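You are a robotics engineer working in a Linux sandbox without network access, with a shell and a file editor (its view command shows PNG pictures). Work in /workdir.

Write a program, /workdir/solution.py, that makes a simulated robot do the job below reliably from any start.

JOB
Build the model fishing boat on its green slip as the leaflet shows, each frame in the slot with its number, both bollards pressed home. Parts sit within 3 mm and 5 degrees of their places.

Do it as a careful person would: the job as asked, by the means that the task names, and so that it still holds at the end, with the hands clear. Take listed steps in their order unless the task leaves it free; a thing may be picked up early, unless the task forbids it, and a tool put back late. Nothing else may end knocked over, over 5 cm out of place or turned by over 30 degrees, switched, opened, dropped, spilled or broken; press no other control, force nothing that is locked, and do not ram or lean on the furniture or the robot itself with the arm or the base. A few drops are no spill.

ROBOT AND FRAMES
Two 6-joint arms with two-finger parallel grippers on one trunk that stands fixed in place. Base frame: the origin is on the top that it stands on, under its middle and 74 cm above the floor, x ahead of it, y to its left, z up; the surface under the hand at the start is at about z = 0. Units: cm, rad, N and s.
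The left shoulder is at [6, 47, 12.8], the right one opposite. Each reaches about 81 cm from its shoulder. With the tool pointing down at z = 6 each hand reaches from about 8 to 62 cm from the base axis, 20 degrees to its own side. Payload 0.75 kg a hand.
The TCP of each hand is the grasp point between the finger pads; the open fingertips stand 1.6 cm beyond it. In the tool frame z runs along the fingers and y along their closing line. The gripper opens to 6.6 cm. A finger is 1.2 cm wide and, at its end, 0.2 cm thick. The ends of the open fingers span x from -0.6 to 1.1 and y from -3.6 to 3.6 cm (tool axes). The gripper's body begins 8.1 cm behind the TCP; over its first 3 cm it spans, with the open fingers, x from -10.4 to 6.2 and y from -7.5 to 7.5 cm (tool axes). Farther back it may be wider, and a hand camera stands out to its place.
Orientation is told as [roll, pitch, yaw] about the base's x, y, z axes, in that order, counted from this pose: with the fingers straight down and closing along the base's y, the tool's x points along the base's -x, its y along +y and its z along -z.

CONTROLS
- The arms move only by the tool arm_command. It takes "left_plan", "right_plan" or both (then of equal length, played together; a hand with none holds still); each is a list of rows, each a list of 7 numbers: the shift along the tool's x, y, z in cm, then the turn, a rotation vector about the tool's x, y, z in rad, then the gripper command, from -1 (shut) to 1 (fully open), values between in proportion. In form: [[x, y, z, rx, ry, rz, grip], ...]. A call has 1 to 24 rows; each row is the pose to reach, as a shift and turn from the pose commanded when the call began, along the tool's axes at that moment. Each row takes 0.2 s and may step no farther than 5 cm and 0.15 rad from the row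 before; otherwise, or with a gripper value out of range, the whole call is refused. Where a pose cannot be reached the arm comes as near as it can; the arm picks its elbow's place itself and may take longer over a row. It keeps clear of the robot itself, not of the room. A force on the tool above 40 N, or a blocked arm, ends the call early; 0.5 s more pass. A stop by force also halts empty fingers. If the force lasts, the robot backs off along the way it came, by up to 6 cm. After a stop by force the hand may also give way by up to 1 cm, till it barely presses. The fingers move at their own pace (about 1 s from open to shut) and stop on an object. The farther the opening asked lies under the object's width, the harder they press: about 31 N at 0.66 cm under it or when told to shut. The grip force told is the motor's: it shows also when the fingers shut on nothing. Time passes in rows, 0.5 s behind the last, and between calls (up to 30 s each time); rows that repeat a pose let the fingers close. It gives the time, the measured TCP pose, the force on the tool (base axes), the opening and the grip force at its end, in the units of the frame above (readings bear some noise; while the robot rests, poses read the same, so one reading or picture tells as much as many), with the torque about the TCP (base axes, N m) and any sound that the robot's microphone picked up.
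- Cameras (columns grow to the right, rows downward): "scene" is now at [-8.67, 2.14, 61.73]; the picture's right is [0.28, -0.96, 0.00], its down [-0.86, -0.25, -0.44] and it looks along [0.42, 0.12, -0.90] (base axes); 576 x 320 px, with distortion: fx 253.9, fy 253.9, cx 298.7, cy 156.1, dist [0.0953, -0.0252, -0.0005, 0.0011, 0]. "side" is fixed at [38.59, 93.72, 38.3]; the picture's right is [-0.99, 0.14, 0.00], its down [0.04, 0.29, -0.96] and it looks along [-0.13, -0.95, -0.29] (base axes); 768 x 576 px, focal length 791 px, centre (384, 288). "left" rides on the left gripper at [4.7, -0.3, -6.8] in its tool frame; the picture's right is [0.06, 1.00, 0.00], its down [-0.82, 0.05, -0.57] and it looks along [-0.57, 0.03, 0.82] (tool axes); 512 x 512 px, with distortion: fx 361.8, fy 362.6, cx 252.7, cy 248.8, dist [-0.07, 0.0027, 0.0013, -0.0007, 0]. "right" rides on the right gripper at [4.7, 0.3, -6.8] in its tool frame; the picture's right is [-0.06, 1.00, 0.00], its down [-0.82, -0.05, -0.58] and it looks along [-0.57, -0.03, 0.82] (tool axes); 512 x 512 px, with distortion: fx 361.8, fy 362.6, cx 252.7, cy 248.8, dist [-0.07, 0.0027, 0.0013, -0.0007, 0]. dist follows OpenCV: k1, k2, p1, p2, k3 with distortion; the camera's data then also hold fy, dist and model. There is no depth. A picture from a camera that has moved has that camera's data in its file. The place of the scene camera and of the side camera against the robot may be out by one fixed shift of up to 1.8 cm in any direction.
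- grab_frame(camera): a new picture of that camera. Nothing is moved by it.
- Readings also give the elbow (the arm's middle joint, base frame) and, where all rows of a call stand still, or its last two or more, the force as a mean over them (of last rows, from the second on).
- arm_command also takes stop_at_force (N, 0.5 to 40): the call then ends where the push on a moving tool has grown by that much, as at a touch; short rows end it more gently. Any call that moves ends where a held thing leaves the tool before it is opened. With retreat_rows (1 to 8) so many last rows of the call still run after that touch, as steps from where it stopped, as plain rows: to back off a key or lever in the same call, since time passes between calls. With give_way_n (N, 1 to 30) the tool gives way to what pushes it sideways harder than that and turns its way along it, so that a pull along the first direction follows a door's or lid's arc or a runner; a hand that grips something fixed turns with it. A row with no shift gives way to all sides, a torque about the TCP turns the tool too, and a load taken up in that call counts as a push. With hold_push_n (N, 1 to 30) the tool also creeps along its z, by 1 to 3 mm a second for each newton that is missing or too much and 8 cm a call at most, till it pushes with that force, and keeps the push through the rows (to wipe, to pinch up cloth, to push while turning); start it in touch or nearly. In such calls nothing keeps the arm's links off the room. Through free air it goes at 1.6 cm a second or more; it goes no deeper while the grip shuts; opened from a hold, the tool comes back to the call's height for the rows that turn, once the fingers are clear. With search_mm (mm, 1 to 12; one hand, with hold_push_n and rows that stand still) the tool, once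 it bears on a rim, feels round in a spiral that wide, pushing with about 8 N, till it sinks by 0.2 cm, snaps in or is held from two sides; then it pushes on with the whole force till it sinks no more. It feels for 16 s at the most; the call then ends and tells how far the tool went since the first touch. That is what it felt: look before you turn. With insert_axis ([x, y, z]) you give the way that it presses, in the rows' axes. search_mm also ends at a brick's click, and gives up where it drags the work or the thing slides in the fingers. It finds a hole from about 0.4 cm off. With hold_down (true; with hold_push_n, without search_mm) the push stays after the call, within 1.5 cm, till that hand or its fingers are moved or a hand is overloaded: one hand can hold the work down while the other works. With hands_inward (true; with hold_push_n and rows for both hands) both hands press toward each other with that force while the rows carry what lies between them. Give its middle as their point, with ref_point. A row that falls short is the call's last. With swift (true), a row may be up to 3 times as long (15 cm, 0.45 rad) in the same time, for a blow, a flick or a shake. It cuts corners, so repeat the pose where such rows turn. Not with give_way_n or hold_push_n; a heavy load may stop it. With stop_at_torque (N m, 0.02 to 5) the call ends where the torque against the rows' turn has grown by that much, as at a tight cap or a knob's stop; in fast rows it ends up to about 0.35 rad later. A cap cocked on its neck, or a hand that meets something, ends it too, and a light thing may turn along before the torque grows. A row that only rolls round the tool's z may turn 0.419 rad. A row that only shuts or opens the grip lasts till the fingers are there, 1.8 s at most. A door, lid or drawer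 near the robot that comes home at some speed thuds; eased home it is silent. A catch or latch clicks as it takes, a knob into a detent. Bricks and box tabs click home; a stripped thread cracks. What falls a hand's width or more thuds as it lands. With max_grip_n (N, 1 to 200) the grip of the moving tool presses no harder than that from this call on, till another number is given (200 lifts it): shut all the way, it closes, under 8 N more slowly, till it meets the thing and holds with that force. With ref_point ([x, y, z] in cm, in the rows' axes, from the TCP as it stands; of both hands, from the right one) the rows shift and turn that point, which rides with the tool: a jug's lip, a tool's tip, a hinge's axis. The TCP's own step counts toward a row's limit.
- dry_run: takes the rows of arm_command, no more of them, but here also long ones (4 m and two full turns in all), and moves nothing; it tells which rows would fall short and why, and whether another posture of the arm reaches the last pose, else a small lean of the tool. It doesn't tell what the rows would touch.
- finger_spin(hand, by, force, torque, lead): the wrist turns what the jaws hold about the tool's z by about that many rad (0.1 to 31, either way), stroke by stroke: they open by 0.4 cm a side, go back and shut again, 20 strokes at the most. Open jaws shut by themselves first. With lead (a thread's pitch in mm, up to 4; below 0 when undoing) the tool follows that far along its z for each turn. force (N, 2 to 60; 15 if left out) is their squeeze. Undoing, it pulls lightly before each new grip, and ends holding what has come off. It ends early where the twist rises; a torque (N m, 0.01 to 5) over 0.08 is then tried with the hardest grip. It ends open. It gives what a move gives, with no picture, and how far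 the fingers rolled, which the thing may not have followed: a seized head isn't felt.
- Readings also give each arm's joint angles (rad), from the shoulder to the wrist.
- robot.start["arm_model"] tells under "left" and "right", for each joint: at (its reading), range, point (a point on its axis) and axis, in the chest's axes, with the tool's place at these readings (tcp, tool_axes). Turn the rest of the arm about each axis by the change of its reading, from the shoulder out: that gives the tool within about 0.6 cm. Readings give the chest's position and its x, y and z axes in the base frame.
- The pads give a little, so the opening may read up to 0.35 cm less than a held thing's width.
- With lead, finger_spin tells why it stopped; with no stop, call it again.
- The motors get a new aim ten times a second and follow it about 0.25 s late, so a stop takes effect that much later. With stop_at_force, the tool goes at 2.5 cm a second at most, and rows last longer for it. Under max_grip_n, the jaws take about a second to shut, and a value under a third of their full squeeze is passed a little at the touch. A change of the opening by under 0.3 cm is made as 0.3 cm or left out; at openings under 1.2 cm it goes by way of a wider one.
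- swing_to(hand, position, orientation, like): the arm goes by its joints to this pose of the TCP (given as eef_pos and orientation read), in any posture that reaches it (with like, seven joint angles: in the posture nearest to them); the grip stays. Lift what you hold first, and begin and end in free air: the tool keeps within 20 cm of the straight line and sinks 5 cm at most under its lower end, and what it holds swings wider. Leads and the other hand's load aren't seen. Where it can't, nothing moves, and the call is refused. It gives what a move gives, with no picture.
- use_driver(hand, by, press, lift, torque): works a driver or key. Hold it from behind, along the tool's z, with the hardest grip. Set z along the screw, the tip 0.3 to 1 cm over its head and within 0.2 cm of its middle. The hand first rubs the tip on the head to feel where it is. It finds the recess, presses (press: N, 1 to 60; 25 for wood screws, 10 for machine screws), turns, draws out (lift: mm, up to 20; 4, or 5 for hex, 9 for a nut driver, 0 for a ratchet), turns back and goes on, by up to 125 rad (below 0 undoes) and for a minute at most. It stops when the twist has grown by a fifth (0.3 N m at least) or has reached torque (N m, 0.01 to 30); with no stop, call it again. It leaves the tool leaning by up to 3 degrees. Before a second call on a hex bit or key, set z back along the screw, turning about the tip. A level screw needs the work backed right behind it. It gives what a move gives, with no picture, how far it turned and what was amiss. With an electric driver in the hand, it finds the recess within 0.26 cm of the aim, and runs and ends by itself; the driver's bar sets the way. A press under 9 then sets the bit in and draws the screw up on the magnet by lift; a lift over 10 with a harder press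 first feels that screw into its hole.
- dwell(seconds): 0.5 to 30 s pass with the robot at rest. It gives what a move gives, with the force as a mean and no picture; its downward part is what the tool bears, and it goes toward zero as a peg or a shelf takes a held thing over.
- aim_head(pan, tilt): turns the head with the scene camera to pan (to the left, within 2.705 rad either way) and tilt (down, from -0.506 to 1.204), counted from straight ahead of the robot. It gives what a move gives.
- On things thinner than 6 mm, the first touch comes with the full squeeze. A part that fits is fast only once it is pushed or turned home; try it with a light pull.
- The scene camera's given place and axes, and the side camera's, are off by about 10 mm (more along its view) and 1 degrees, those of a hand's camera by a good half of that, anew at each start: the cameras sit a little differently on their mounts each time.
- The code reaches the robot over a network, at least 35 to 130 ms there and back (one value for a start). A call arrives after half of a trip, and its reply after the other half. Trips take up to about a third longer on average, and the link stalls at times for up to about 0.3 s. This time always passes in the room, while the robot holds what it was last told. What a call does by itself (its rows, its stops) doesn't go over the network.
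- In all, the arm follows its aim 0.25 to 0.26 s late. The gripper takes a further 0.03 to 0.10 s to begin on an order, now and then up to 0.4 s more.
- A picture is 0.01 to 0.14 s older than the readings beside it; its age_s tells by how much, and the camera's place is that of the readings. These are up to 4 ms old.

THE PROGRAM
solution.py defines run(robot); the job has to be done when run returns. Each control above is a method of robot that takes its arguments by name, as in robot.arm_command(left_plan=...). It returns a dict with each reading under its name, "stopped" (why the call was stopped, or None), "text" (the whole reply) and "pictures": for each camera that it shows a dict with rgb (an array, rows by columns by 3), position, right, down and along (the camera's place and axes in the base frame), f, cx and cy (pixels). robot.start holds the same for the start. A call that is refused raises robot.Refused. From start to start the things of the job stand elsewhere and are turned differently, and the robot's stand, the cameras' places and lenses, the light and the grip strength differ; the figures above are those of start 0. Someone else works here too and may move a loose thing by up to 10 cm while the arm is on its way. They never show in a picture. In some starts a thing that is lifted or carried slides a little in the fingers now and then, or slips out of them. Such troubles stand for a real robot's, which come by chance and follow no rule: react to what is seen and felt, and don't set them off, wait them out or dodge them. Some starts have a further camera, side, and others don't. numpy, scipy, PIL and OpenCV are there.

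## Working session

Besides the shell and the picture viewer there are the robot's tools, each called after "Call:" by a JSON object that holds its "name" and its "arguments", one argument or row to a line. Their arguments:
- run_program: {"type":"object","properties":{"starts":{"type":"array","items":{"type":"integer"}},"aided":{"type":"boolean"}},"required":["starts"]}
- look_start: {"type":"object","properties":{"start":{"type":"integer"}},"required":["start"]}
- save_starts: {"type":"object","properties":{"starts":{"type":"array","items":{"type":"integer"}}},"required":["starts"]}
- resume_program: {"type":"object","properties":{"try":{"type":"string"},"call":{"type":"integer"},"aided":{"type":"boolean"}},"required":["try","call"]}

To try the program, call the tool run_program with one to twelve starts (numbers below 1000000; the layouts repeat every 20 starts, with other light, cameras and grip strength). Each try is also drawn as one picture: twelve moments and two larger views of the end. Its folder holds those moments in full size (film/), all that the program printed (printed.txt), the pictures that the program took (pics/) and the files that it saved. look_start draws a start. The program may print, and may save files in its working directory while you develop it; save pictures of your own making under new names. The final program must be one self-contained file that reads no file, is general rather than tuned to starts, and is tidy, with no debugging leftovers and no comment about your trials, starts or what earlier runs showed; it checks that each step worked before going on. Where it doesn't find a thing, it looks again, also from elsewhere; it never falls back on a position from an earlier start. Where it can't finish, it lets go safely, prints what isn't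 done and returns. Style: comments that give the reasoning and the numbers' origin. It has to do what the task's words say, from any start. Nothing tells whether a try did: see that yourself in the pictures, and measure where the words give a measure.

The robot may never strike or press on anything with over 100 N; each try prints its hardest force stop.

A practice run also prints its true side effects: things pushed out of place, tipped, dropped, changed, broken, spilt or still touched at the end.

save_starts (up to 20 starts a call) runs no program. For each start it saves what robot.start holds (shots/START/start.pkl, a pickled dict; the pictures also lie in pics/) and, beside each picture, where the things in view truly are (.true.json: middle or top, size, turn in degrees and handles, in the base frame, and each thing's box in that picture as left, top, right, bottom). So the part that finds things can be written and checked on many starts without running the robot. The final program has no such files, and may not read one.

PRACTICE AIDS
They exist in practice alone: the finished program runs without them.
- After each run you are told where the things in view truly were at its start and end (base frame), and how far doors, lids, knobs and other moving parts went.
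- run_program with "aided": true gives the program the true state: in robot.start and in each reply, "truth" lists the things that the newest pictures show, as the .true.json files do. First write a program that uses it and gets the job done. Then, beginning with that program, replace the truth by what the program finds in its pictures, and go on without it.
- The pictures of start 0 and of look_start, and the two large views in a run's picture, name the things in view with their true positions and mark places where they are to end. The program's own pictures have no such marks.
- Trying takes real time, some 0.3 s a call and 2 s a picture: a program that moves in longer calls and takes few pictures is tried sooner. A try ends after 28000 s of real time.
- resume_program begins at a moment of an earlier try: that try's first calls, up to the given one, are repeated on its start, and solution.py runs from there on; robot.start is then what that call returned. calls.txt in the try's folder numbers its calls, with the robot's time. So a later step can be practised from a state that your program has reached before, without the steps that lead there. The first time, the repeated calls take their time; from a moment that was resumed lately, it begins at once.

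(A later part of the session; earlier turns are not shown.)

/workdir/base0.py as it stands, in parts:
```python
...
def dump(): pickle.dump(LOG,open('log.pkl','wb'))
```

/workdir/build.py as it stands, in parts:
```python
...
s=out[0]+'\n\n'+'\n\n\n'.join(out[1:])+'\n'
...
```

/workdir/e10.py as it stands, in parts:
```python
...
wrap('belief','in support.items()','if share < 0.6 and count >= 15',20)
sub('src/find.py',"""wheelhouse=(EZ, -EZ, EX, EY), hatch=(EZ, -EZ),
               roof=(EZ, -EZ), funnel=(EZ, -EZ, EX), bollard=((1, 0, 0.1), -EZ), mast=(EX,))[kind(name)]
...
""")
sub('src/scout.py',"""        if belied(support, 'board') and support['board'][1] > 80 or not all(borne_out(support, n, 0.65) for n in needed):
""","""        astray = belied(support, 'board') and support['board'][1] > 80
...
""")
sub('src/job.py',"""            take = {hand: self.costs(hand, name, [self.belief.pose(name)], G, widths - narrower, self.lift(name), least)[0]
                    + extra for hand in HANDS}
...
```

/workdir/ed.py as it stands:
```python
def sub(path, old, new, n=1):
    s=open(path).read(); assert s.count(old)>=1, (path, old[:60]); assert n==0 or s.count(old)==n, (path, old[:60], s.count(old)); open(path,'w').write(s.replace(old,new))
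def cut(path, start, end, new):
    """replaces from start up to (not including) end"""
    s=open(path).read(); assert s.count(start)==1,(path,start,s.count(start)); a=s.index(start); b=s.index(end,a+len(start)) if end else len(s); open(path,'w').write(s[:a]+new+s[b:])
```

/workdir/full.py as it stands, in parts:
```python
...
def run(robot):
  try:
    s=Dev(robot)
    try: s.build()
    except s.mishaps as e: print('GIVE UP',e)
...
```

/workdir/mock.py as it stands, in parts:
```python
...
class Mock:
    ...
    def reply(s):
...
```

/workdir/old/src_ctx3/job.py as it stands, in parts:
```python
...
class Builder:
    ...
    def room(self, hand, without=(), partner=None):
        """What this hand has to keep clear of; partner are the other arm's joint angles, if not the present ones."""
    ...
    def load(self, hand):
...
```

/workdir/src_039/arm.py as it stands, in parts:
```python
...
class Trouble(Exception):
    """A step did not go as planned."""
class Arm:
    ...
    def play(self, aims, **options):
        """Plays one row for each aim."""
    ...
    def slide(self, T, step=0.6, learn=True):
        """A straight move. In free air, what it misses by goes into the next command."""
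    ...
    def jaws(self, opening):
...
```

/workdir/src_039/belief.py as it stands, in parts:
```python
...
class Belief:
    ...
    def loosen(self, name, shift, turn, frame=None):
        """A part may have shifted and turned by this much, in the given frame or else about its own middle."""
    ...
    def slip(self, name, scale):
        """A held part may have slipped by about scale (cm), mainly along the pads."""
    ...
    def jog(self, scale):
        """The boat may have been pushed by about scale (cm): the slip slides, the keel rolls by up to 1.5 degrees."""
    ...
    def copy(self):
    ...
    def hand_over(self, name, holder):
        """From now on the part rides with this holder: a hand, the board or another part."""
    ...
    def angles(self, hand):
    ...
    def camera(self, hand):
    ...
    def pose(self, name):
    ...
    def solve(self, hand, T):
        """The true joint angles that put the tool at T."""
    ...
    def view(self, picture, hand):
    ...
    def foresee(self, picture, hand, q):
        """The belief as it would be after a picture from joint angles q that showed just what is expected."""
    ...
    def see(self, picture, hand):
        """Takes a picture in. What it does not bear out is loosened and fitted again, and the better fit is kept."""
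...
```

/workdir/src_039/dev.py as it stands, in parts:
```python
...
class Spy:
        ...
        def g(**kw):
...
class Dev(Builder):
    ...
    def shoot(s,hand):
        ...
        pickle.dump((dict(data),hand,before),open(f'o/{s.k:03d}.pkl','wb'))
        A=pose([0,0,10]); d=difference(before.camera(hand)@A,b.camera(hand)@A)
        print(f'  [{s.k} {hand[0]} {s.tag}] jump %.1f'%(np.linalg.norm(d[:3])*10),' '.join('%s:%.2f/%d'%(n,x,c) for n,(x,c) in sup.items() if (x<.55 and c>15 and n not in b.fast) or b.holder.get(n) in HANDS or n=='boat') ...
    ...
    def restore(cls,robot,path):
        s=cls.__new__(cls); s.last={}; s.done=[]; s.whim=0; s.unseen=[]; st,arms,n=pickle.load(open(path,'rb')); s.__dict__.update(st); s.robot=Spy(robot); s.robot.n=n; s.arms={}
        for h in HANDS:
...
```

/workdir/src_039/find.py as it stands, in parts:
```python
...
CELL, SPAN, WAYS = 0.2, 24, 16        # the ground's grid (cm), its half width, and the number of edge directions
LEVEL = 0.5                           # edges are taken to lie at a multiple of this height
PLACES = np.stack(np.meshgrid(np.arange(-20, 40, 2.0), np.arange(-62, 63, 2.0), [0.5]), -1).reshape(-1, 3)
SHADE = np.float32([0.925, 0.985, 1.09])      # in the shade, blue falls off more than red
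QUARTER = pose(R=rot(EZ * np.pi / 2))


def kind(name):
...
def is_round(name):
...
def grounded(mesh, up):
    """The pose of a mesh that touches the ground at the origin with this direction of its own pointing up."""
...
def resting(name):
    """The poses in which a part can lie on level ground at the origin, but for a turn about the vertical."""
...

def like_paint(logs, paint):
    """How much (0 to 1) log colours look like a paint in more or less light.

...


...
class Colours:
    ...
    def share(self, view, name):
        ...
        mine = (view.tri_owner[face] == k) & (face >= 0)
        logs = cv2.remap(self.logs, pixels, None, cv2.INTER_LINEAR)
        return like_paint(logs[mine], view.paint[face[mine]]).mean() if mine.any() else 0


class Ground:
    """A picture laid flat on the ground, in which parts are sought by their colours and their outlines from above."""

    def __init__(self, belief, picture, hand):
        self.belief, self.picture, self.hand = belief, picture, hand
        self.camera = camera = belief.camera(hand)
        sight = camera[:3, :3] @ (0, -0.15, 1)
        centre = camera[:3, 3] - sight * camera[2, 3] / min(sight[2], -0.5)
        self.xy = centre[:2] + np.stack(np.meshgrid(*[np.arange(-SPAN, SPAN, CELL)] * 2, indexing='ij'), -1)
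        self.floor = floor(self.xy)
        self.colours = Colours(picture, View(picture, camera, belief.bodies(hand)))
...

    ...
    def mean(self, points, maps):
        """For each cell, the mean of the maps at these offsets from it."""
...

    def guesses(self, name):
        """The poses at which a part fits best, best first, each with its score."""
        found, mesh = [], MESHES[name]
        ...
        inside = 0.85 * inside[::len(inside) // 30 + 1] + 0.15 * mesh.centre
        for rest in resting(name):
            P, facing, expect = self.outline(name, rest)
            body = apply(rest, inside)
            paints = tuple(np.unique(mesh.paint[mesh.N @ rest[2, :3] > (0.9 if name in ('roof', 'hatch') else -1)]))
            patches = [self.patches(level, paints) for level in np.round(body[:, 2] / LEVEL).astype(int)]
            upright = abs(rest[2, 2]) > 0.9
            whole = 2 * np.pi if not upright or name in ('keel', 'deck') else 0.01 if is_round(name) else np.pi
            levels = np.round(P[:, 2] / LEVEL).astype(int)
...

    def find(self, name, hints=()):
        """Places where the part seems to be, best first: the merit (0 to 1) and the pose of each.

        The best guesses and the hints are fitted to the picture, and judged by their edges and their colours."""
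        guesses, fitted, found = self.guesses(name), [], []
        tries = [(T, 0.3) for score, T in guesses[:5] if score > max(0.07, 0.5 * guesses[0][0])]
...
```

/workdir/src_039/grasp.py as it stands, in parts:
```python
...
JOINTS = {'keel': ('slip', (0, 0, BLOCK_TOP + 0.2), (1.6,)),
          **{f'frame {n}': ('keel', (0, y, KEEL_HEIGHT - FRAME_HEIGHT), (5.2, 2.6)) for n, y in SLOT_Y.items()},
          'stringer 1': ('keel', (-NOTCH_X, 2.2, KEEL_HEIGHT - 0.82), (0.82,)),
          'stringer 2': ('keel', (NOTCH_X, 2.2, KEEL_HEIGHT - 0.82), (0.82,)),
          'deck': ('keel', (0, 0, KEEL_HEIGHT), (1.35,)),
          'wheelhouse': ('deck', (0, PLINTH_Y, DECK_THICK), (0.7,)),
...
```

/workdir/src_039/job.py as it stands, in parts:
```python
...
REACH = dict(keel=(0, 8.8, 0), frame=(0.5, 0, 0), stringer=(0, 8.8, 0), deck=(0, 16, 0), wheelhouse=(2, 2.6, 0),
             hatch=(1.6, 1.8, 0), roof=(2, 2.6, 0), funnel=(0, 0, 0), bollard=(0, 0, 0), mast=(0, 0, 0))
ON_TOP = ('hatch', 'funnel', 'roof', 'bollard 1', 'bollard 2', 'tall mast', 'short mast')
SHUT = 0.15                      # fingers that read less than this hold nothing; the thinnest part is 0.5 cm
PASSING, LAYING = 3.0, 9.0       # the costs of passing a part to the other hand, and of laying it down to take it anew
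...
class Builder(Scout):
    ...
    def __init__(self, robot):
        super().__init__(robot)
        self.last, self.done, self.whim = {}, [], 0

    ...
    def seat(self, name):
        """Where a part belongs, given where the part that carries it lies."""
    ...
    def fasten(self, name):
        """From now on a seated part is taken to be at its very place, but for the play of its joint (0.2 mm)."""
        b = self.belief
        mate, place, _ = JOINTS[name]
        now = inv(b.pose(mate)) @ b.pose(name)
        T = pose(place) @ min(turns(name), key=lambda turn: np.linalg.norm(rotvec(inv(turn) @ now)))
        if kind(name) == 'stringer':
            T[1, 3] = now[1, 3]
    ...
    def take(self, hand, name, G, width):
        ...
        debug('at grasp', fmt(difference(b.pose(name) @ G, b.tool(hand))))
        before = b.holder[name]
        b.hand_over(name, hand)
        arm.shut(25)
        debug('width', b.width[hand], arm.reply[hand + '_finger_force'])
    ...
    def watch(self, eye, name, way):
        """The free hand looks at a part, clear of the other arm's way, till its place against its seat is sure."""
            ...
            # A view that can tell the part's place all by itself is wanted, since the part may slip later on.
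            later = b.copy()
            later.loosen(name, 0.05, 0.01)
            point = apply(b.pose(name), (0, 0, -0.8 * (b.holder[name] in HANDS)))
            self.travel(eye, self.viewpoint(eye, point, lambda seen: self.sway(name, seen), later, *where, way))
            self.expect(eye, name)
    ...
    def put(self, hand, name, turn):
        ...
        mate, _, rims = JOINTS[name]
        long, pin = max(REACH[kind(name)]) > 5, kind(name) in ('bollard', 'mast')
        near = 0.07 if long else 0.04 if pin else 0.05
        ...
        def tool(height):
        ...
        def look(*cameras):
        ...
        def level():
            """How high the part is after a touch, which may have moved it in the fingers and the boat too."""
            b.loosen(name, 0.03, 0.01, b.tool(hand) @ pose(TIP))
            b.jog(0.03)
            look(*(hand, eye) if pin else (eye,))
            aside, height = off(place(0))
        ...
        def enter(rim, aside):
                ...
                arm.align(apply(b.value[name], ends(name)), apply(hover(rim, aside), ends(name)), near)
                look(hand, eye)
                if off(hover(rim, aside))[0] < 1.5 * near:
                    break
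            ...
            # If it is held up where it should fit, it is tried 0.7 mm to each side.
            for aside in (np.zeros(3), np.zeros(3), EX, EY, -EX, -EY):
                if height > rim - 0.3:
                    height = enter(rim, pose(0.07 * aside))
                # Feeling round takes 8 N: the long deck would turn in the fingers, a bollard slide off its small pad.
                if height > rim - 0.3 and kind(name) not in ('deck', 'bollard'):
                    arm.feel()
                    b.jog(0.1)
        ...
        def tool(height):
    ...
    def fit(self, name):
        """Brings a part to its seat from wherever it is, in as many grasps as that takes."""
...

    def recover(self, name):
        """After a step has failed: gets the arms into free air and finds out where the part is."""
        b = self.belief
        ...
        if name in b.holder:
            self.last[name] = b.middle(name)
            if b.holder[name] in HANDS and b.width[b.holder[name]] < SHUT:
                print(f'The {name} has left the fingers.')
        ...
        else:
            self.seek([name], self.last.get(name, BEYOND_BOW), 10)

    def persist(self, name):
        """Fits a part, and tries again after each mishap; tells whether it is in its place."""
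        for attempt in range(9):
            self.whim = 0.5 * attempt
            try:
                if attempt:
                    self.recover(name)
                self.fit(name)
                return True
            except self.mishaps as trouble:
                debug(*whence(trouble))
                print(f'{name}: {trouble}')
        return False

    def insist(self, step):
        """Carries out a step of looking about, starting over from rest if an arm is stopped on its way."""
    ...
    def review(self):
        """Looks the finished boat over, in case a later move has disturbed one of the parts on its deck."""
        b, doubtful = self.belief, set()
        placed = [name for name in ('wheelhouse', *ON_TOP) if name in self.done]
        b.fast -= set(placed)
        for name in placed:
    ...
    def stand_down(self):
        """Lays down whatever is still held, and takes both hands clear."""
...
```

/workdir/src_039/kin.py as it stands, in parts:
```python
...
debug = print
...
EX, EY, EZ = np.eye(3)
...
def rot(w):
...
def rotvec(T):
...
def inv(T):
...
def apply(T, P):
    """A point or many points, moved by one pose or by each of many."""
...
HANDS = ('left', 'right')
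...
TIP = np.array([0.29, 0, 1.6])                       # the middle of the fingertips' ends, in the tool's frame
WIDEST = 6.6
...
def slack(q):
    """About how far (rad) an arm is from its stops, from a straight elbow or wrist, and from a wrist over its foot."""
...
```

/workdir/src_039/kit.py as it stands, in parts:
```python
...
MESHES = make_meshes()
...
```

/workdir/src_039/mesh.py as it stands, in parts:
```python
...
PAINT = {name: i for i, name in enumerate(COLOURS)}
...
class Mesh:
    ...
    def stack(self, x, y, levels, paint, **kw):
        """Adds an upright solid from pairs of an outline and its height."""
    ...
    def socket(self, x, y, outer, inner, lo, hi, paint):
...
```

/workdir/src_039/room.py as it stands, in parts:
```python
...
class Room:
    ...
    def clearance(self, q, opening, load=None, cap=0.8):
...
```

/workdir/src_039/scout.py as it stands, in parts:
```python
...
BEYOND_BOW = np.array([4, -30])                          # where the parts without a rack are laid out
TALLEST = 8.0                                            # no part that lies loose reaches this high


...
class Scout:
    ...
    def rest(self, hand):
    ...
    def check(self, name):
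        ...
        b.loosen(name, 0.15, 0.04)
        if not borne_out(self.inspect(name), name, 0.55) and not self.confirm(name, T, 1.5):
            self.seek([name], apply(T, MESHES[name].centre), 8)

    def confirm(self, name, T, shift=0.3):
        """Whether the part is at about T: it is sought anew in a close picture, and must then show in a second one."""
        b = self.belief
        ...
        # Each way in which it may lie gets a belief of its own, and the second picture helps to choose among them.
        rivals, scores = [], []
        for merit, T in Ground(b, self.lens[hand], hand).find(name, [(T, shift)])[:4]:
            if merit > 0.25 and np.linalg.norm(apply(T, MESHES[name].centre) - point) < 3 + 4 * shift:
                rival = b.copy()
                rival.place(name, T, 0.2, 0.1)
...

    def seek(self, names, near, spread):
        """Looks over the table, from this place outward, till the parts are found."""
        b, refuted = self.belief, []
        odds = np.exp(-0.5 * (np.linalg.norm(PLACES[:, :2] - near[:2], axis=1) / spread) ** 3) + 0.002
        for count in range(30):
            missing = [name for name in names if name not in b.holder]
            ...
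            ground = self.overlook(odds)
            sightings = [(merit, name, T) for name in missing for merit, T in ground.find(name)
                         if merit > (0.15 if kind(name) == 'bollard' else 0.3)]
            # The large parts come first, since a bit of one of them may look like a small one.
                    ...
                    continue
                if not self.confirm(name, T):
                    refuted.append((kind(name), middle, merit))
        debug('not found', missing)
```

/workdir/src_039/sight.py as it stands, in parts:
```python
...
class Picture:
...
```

View /workdir/v/a.png

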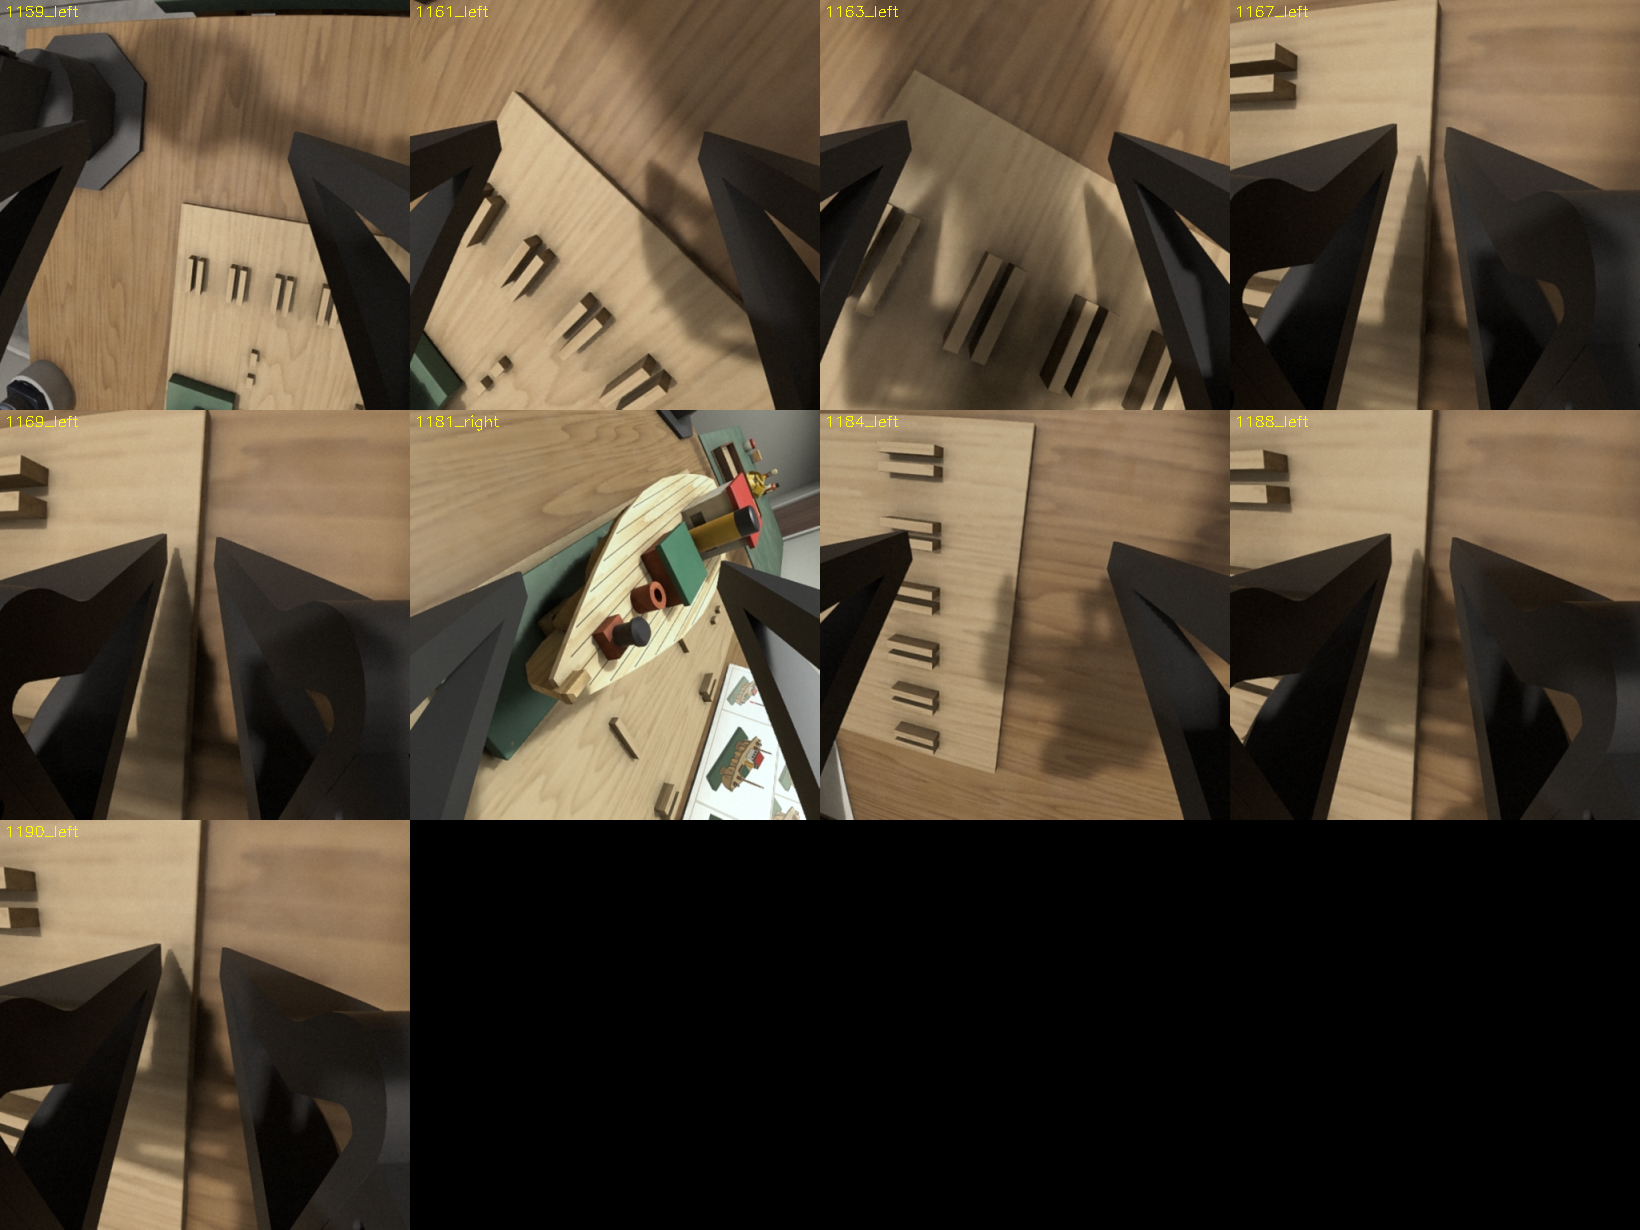

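```bash
cd /workdir && cat > e40.py <<'E'
from ed import *
F,S,J='src/find.py','src/scout.py','src/job.py'
sub(F,"np.arange(-20, 40, 2.0), np.arange(-62, 63, 2.0)","np.arange(-32, 40, 2.0), np.arange(-62, 63, 2.0)")
sub(F,"QUARTER = pose(R=rot(EZ * np.pi / 2))\n","QUARTER = pose(R=rot(EZ * np.pi / 2))\nTALLEST = 8.0                         # no part that lies loose reaches this high\n")
sub(S,"TALLEST = 8.0                                            # no part that lies loose reaches this high\n","")
sub(F,'''def like_paint(logs, paint):''','''def awry(name):
    """The poses in which a dropped part may come to rest besides: on top of a rack, or leaning with any side up."""
    mesh, k = MESHES[name], np.arange(300)
    # The directions lie on a spiral, about 0.2 rad apart; a fit to the picture makes up the rest.
    tilt, turn = (np.arange(0, np.pi, 0.2), 0) if is_round(name) else (np.arccos(1 - k / 150), 2.4 * k)
    ups = np.column_stack([np.sin(tilt) * np.cos(turn), np.sin(tilt) * np.sin(turn), np.cos(tilt)])
    leaning = [grounded(mesh, up) for up in ups if up[0] >= 0 or name in ('keel', 'deck')]
    raised = [pose(1.2 * EZ) @ T for T in resting(name)]
    return resting(name) + raised + [T for T in leaning if apply(T, mesh.V)[:, 2].max() < TALLEST]


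def like_paint(logs, paint):''')
sub(F,'''        logs = cv2.remap(self.logs, pixels, None, cv2.INTER_LINEAR)
        return like_paint(logs[mine], view.paint[face[mine]]).mean() if mine.any() else 0
''','''        paints = view.paint[face[mine]]
        like = like_paint(cv2.remap(self.logs, pixels, None, cv2.INTER_LINEAR)[mine], paints)
        # The board's edge looks much like a mast, but for the painted tip; so that counts as much as the whole.
        telling = like[paints != PAINT['spar']] if kind(name) == 'mast' else like
        return np.sqrt(like.mean() * telling.mean()) if len(telling) else 0
''')
sub(F,'''    def __init__(self, belief, picture, hand):
        self.belief, self.picture, self.hand = belief, picture, hand
        self.camera = camera = belief.camera(hand)
        sight = camera[:3, :3] @ (0, -0.15, 1)
        centre = camera[:3, 3] - sight * camera[2, 3] / min(sight[2], -0.5)
        self.xy = centre[:2] + np.stack(np.meshgrid(*[np.arange(-SPAN, SPAN, CELL)] * 2, indexing='ij'), -1)
''','''    def __init__(self, belief, picture, hand, centre=None, span=SPAN):
        self.belief, self.picture, self.hand = belief, picture, hand
        self.camera = camera = belief.camera(hand)
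        if centre is None:
            sight = camera[:3, :3] @ (0, -0.15, 1)
            centre = camera[:3, 3] - sight * camera[2, 3] / min(sight[2], -0.5)
        self.xy = centre[:2] + np.stack(np.meshgrid(*[np.arange(-span, span, CELL)] * 2, indexing='ij'), -1)
''')
sub(F,'''    def guesses(self, name):
        """The poses at which a part fits best, best first, each with its score."""''','''    def guesses(self, name, rests):
        """Where a part that lies in one of these ways fits best, best first: the score and the pose of each."""''')
sub(F,'''        for rest in resting(name):
            P, facing''','''        for rest in rests:
            if len(self.maps) > 900:
                self.maps = {}
            P, facing''')
sub(F,'''            paints = tuple(np.unique(mesh.paint[mesh.N @ rest[2, :3] > (0.9 if name in ('roof', 'hatch') else -1)]))
''','''            up = mesh.N @ rest[2, :3]
            paints = tuple(np.unique(mesh.paint[up > (up.max() - 0.1 if name in ('roof', 'hatch') else -1)]))
''')
sub(F,"upright = abs(rest[2, 2]) > 0.9\n","upright = abs(rest[2, 2]) > 0.999\n")
sub(F,"def find(self, name, hints=()):","def find(self, name, ways, hints=()):")
sub(F,"self.guesses(name), [], []","self.guesses(name, ways(name)), [], []")

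sub(S,'''            self.seek([name], apply(T, MESHES[name].centre), 8)

    def confirm(self, name, T, shift=0.3):
''','''            self.hunt(name, apply(T, MESHES[name].centre))

    def confirm(self, name, T, shift, ways):
''')
sub(S,"not self.confirm(name, T, 1.5):","not self.confirm(name, T, 1.5, resting):")
sub(S,'''        rivals, scores = [], []
        for merit, T in Ground(b, self.lens[hand], hand).find(name, [(T, shift)])[:4]:
            if merit > 0.25 and np.linalg.norm(apply(T, MESHES[name].centre) - point) < 3 + 4 * shift:
''','''        rivals, scores, reach = [], [], 3 + 4 * shift
        ground = Ground(b, self.lens[hand], hand, point, reach + MESHES[name].radius)
        for merit, T in ground.find(name, ways, [(T, shift)])[:4]:
            if merit > 0.25 and np.linalg.norm(apply(T, MESHES[name].centre) - point) < reach:
''')
sub(S,'''    def seek(self, names, near, spread):
        """Looks over the table, from this place outward, till the parts are found."""''','''    def seek(self, names, near, spread, ways=resting, views=30):
        """Looks over the table, from this place outward, till the parts are found lying in one of these ways."""''')
sub(S,"for count in range(30):","for count in range(views):")
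sub(S,"ground.find(name)\n","ground.find(name, ways)\n")
sub(S,"if not self.confirm(name, T):","if not self.confirm(name, T, 0.3, ways):")
sub(S,'''        debug('not found', missing)
''','''        debug('not found', missing)

    def hunt(self, name, near):
        """Seeks a part that has got away: close by at first, and lying flat before lying in any way."""
        for ways, views in ((resting, 3), (awry, 3), (resting, 30), (awry, 10)):
            self.seek([name], near, 9, ways, views)
''')

sub(J,"self.last, self.done, self.whim = {}, [], 0","self.taken, self.last = {}, {}       # each part's pose when it was picked up, and at the last mishap\n        self.done, self.whim = [], 0")
sub(J,'''        before = b.holder[name]
        b.hand_over(name, hand)
''','''        before, self.taken[name] = b.holder[name], b.pose(name)
        b.hand_over(name, hand)
''')
sub(J,'''            later = b.copy()
            later.loosen(name, 0.05, 0.01)
            point = apply(b.pose(name), (0, 0, -0.8 * (b.holder[name] in HANDS)))
''','''            later, holder = b.copy(), b.holder[name]
            later.loosen(name, 0.05, 0.01)
            later.jog(0.03)
            # One camera cannot tell how far away a pin is, so the view has to cross that of the hand that holds it.
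            if pin and holder in HANDS:
                later.slip(name, 0.3)
                later = later.foresee(self.lens[holder], holder, b.angles(holder))
            point = apply(b.pose(name), (0, 0, -0.8 * (holder in HANDS)))
''')
sub(J,'''        b = self.belief
        self.arms[eye].jaws(WIDEST)
        # Seen from above, a pin that leans looks like one that has sunk.
        where = ((11, 24), (5, 32)) if kind(name) in ('bollard', 'mast') else ((13, 24), (8, 70))
''','''        b, pin = self.belief, kind(name) in PINS
        self.arms[eye].jaws(WIDEST)
        # Seen from above, a pin that leans looks like one that has sunk.
        where = ((11, 24), (5, 32)) if pin else ((13, 24), (8, 70))
''')
sub(J,"max(REACH[kind(name)]) > 5, kind(name) in ('bollard', 'mast')","max(REACH[kind(name)]) > 5, kind(name) in PINS")
sub(J,"SHUT = 0.15 ","PINS = ('bollard', 'mast')\nSHUT = 0.15 ")
sub(J,'''            b.loosen(name, 0.03, 0.01, b.tool(hand) @ pose(TIP))
            b.jog(0.03)
''','''            b.loosen(name, 0.03, (0.01, 0.03 if pin else 0.01, 0.01), b.tool(hand) @ pose(TIP))
            b.jog(0.03)
''')
sub(J,'''            for aside in (np.zeros(3), np.zeros(3), EX, EY, -EX, -EY):
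''','''            for tries, aside in enumerate((np.zeros(3), np.zeros(3), EX, -EX, EY, -EY)):
''')
sub(J,'''                # Feeling round takes 8 N: the long deck would turn in the fingers, a bollard slide off its small pad.
                if height > rim - 0.3 and kind(name) not in ('deck', 'bollard'):
''','''                # Feeling round takes 8 N: the long deck would turn in the fingers, a pin slide off its small socket.
                if height > rim - 0.3 and name != 'deck' and not pin:
''')
sub(J,'''                look(hand, eye)
                if np.linalg.norm(rotvec(inv(grip)''','''                # The view may be what misleads, so a new one is taken now and then.
                if tries % 2 == 0:
                    self.watch(eye, name, way[-3:])
                look(hand, eye)
                if np.linalg.norm(rotvec(inv(grip)''')
sub(J,"            self.last[name] = b.middle(name)\n","            self.last[name] = b.pose(name)\n")
sub(J,'''        else:
            self.seek([name], self.last.get(name, BEYOND_BOW), 10)
''','''        elif name in self.last:
            self.retrieve(name)
        else:
            self.hunt(name, BEYOND_BOW)
''')
sub(J,'''    def recover(self, name):
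''','''    def retrieve(self, name):
        """Finds a part that was lost; it may have dropped back to where it was taken from, or into its seat."""
        middle = apply(self.last[name], MESHES[name].centre)
        for T in (self.taken.get(name, self.last[name]), self.seat(name)):
            if np.linalg.norm((apply(T, MESHES[name].centre) - middle)[:2]) < 10 and self.confirm(name, T, 0.8, awry):
                return
        self.hunt(name, middle)

    def recover(self, name):
''')
sub(J,'''        for attempt in range(9):
            self.whim = 0.5 * attempt
            try:
                if attempt:
                    self.recover(name)
                self.fit(name)
''','''        for attempt in range(9):
            self.whim = 0.5 * attempt
            try:
                if attempt:
                    self.recover(name)
                    if name not in self.belief.holder:
                        break
                self.fit(name)
''')
sub(J,'''        """Looks the finished boat over, in case a later move has disturbed one of the parts on its deck."""
        b, doubtful = self.belief, set()
        placed = [name for name in ('wheelhouse', *ON_TOP) if name in self.done]
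''','''        """Looks the finished boat over, in case a later move has disturbed one of the parts on top."""
        b, doubtful = self.belief, set()
        placed = [name for name in ON_TOP if name in self.done]
''')
E
python e40.py && grep -n "def build" -A16 src/job.py
```

```text
608:    def build(self):
609-        for step in (self.find_board, self.calibrate, self.survey):
610-            self.insist(step)
611-        for _ in range(3):
612-            for name in JOINTS:
613-                if name not in self.done and self.persist(name):
614-                    self.done.append(name)
615-                # Nothing can be built on a part that is missing.
616-                if name not in self.done and name not in ON_TOP:
617-                    return
618-            self.insist(self.review)
619-            if len(self.done) == len(JOINTS):
620-                return
621-
622-    def stand_down(self):
623-        """Lays down whatever is still held, and takes both hands clear."""
624-        for hand in HANDS:
```

```bash
cd /workdir && cat > e41.py <<'E'
from ed import *
J='src/job.py'
sub(J,'''                if name not in self.done and name not in ON_TOP:
                    return
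            self.insist(self.review)
            if len(self.done) == len(JOINTS):
                return
''','''                if name not in self.done and name not in ON_TOP:
                    break
            else:
                self.insist(self.review)
                if len(self.done) == len(JOINTS):
                    return
''')
sub(J,'''                print(f'{name}: {trouble}')
        return False
''','''                print(f'{name}: {trouble}')
        self.stand_down()
        return False
''')
E
python e41.py && cat >> src/dev.py <<'E'
class Clumsy(Dev):
    """practice only: lets each part go once, soon after the lift, to exercise the search for dropped parts"""
    DROP=None
    def take(s,hand,name,G,width):
        b=s.belief; loose=b.holder[name] not in HANDS
        super().take(hand,name,G,width)
        gone=s.__dict__.setdefault('gone',[])
        if loose and name not in gone and (s.DROP is None or name in s.DROP):
            gone.append(name); a=s.arms[hand]; rng=b.rng
            for _ in range(20):
                d=np.r_[rng.uniform(-2.5,2.5,2),rng.uniform(-1,2.5)]; T=pose(d)@b.tool(hand)
                if s.room(hand).clearance(b.solve(hand,T[None]),b.width[hand],s.load(hand))[0]>.3 and slack(b.solve(hand,T))>.05: break
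            else: T=b.tool(hand)
            a.slide(T,0.8); print('LET GO',name,b.middle(name).round(1))
            a.jaws(min(b.width[hand]+1.5,WIDEST)); a.slide(pose(2*EZ)@b.tool(hand)); a.jaws(0); a.play([a.aim]*4)
            raise Trouble('let go for practice')
E
sed -i "s/s.last={}; s.done=\[\]/s.last={}; s.taken={}; s.done=[]/" src/dev.py
sed 's/s=Dev(robot)/s=Clumsy(robot)/' full.py > clumsy.py
cat > q7.py <<'E'
import sys; sys.path.insert(0,'/workdir/src')
from dev import *
data,hand,b=pickle.load(open('runs/038_start123/o/165.pkl','rb'))
pic=Picture(data); b.see(pic,hand)
for name in ('frame 3','keel','deck','stringer 1','tall mast','hatch','roof','wheelhouse','funnel','bollard 1'):
    t=time.process_time(); g=Ground(b,pic,hand); r=awry(name); x=g.guesses(name,r); print(name,len(r),'%.1f s'%(time.process_time()-t),np.round([s for s,_ in x[:3]],2))
import resource; print(resource.getrusage(0).ru_maxrss/1e3)
E
python q7.py
```

```text
frame 3 94 38.7 s [0.22 0.22 0.21]
keel 26 21.9 s [0.14 0.14 0.13]
deck 29 21.3 s [0.21 0.21 0.2 ]
stringer 1 56 28.4 s [0.09 0.08 0.08]
tall mast 9 3.0 s [0.19 0.18 0.16]
hatch 156 44.3 s [0.3 0.3 0.3]
roof 134 50.4 s [0.26 0.25 0.24]
wheelhouse 108 47.0 s [0.14 0.14 0.13]
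funnel 22 4.9 s [0.15 0.14 0.14]
bollard 1 20 1.5 s [0.19 0.17 0.17]
431.012
```

```bash
cd /workdir && python - <<'E'
from ed import *
sub('src/dev.py',"        A=pose([0,0,10]);","        if reply.get('truth'): pickle.dump(reply['truth'],open(f'o/{s.k:03d}.tru','wb'))\n        A=pose([0,0,10]);")
E
cp clumsy.py solution.py
```

```text
(no output)
```

Call:
{"name": "run_program", "arguments": {
  "starts": [147,157],
  "aided": true
}}

```text
start 147: the program ran to its end; ended at 1951 s after 729 calls; force stops 0; side effects: none; picture: runs/040_start147/film.png
truly, at the start (base frame, cm): boat keel middle [51.3, -5.1, 5.4], turned -90.0 degrees; red dot frame middle [30.7, 28.5, 3.5], turned 0.0 degrees; orange dot frame middle [46.3, 28.5, 3.5], turned 0.0 degrees; yellow dot frame middle [35.9, 28.5, 3.5], turned 0.0 degrees; green dot frame middle [51.5, 28.5, 3.5], turned 0.0 degrees; blue dot frame middle [41.1, 28.5, 3.5], turned 0.0 degrees; purple dot frame middle [25.5, 28.5, 3.5], turned 0.0 degrees; deck stringer middle [40.5, 15.8, 2.2], turned 0.0 degrees; deck stringer middle [40.5, 19.4, 2.2], turned 0.0 degrees; boat deck middle [41.7, -5.0, 2.7], turned -90.0 degrees; white wheelhouse middle [48.5, -29.5, 3.0], turned -90.0 degrees; wheelhouse roof middle [32.7, -46.5, 1.5], turned 99.0 degrees; hatch cover middle [49.1, -42.0, 2.0], turned 11.0 degrees; boat funnel middle [34.2, -34.3, 3.8], turned 48.0 degrees; tall mast middle [30.0, -27.5, 7.2], turned -90.0 degrees; short mast middle [30.0, -32.5, 5.4], turned -90.0 degrees
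truly, at the end (base frame, cm): boat keel middle [28.0, -5.0, 7.6], turned -90.0 degrees; red dot frame middle [30.7, 28.5, 3.5], turned 0.0 degrees; orange dot frame middle [46.1, 28.7, 3.5], turned 0.0 degrees; yellow dot frame middle [35.9, 28.5, 3.5], turned 0.0 degrees; green dot frame middle [47.9, 28.8, 3.2], turned 0.0 degrees; blue dot frame middle [28.0, -11.5, 8.1], turned -90.0 degrees; purple dot frame middle [28.0, -15.9, 8.1], turned 90.0 degrees; deck stringer middle [40.5, 15.8, 2.2], turned 0.0 degrees; deck stringer middle [40.5, 19.0, 2.2], turned -2.0 degrees; boat deck middle [41.7, -5.0, 2.7], turned -90.0 degrees; white wheelhouse middle [48.5, -29.5, 3.0], turned -90.0 degrees; wheelhouse roof middle [32.7, -46.5, 1.5], turned 99.0 degrees; hatch cover middle [49.1, -42.0, 2.0], turned 10.0 degrees; boat funnel middle [34.2, -34.3, 3.8], turned 48.0 degrees; tall mast middle [30.0, -27.5, 7.2], turned -90.0 degrees; short mast middle [30.0, -32.5, 5.4], turned -90.0 degrees

start 157: the program ran to its end; ended at 893 s after 426 calls; force stops 0; side effects: none; picture: runs/040_start157/film.png
truly, at the start (base frame, cm): boat keel middle [51.3, 4.9, 5.4], turned -90.0 degrees; red dot frame middle [30.7, 38.5, 3.5], turned 0.0 degrees; orange dot frame middle [46.3, 38.5, 3.5], turned 0.0 degrees; yellow dot frame middle [35.9, 38.5, 3.5], turned 0.0 degrees; green dot frame middle [51.5, 38.5, 3.5], turned 0.0 degrees; blue dot frame middle [41.1, 38.5, 3.5], turned 0.0 degrees; purple dot frame middle [25.5, 38.5, 3.5], turned 0.0 degrees; deck stringer middle [40.5, 25.8, 2.2], turned 0.0 degrees; deck stringer middle [40.5, 29.4, 2.2], turned 0.0 degrees; boat deck middle [41.7, 5.0, 2.7], turned -90.0 degrees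; white wheelhouse middle [46.9, -36.6, 3.0], turned -164.0 degrees; wheelhouse roof middle [47.3, -27.1, 2.0], turned -166.0 degrees; hatch cover middle [39.5, -34.9, 1.5], turned -91.0 degrees; boat funnel middle [34.5, -22.4, 3.8], turned 104.0 degrees; tall mast middle [30.0, -17.5, 7.2], turned -90.0 degrees; short mast middle [30.0, -22.5, 5.4], turned -90.0 degrees
truly, at the end (base frame, cm): boat keel middle [28.0, 4.9, 7.6], turned -90.0 degrees; red dot frame middle [30.7, 38.5, 3.5], turned 0.0 degrees; orange dot frame middle [46.3, 38.5, 3.5], turned 0.0 degrees; yellow dot frame middle [35.9, 38.5, 3.5], turned 0.0 degrees; green dot frame middle [51.5, 38.5, 3.5], turned 0.0 degrees; blue dot frame middle [38.8, 38.9, 2.6], turned 147.0 degrees; purple dot frame middle [28.0, -6.1, 8.1], turned -90.0 degrees; deck stringer middle [40.5, 25.8, 2.2], turned 0.0 degrees; deck stringer middle [40.5, 29.4, 2.2], turned 0.0 degrees; boat deck middle [41.7, 5.0, 2.7], turned -90.0 degrees; white wheelhouse middle [46.9, -36.6, 3.0], turned -164.0 degrees; wheelhouse roof middle [47.2, -27.0, 2.0], turned -167.0 degrees; hatch cover middle [39.5, -34.9, 1.5], turned -91.0 degrees; boat funnel middle [34.5, -22.4, 3.8], turned 104.0 degrees; tall mast middle [30.0, -17.5, 7.2], turned -90.0 degrees; short mast middle [30.0, -22.5, 5.4], turned -90.0 degrees
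```

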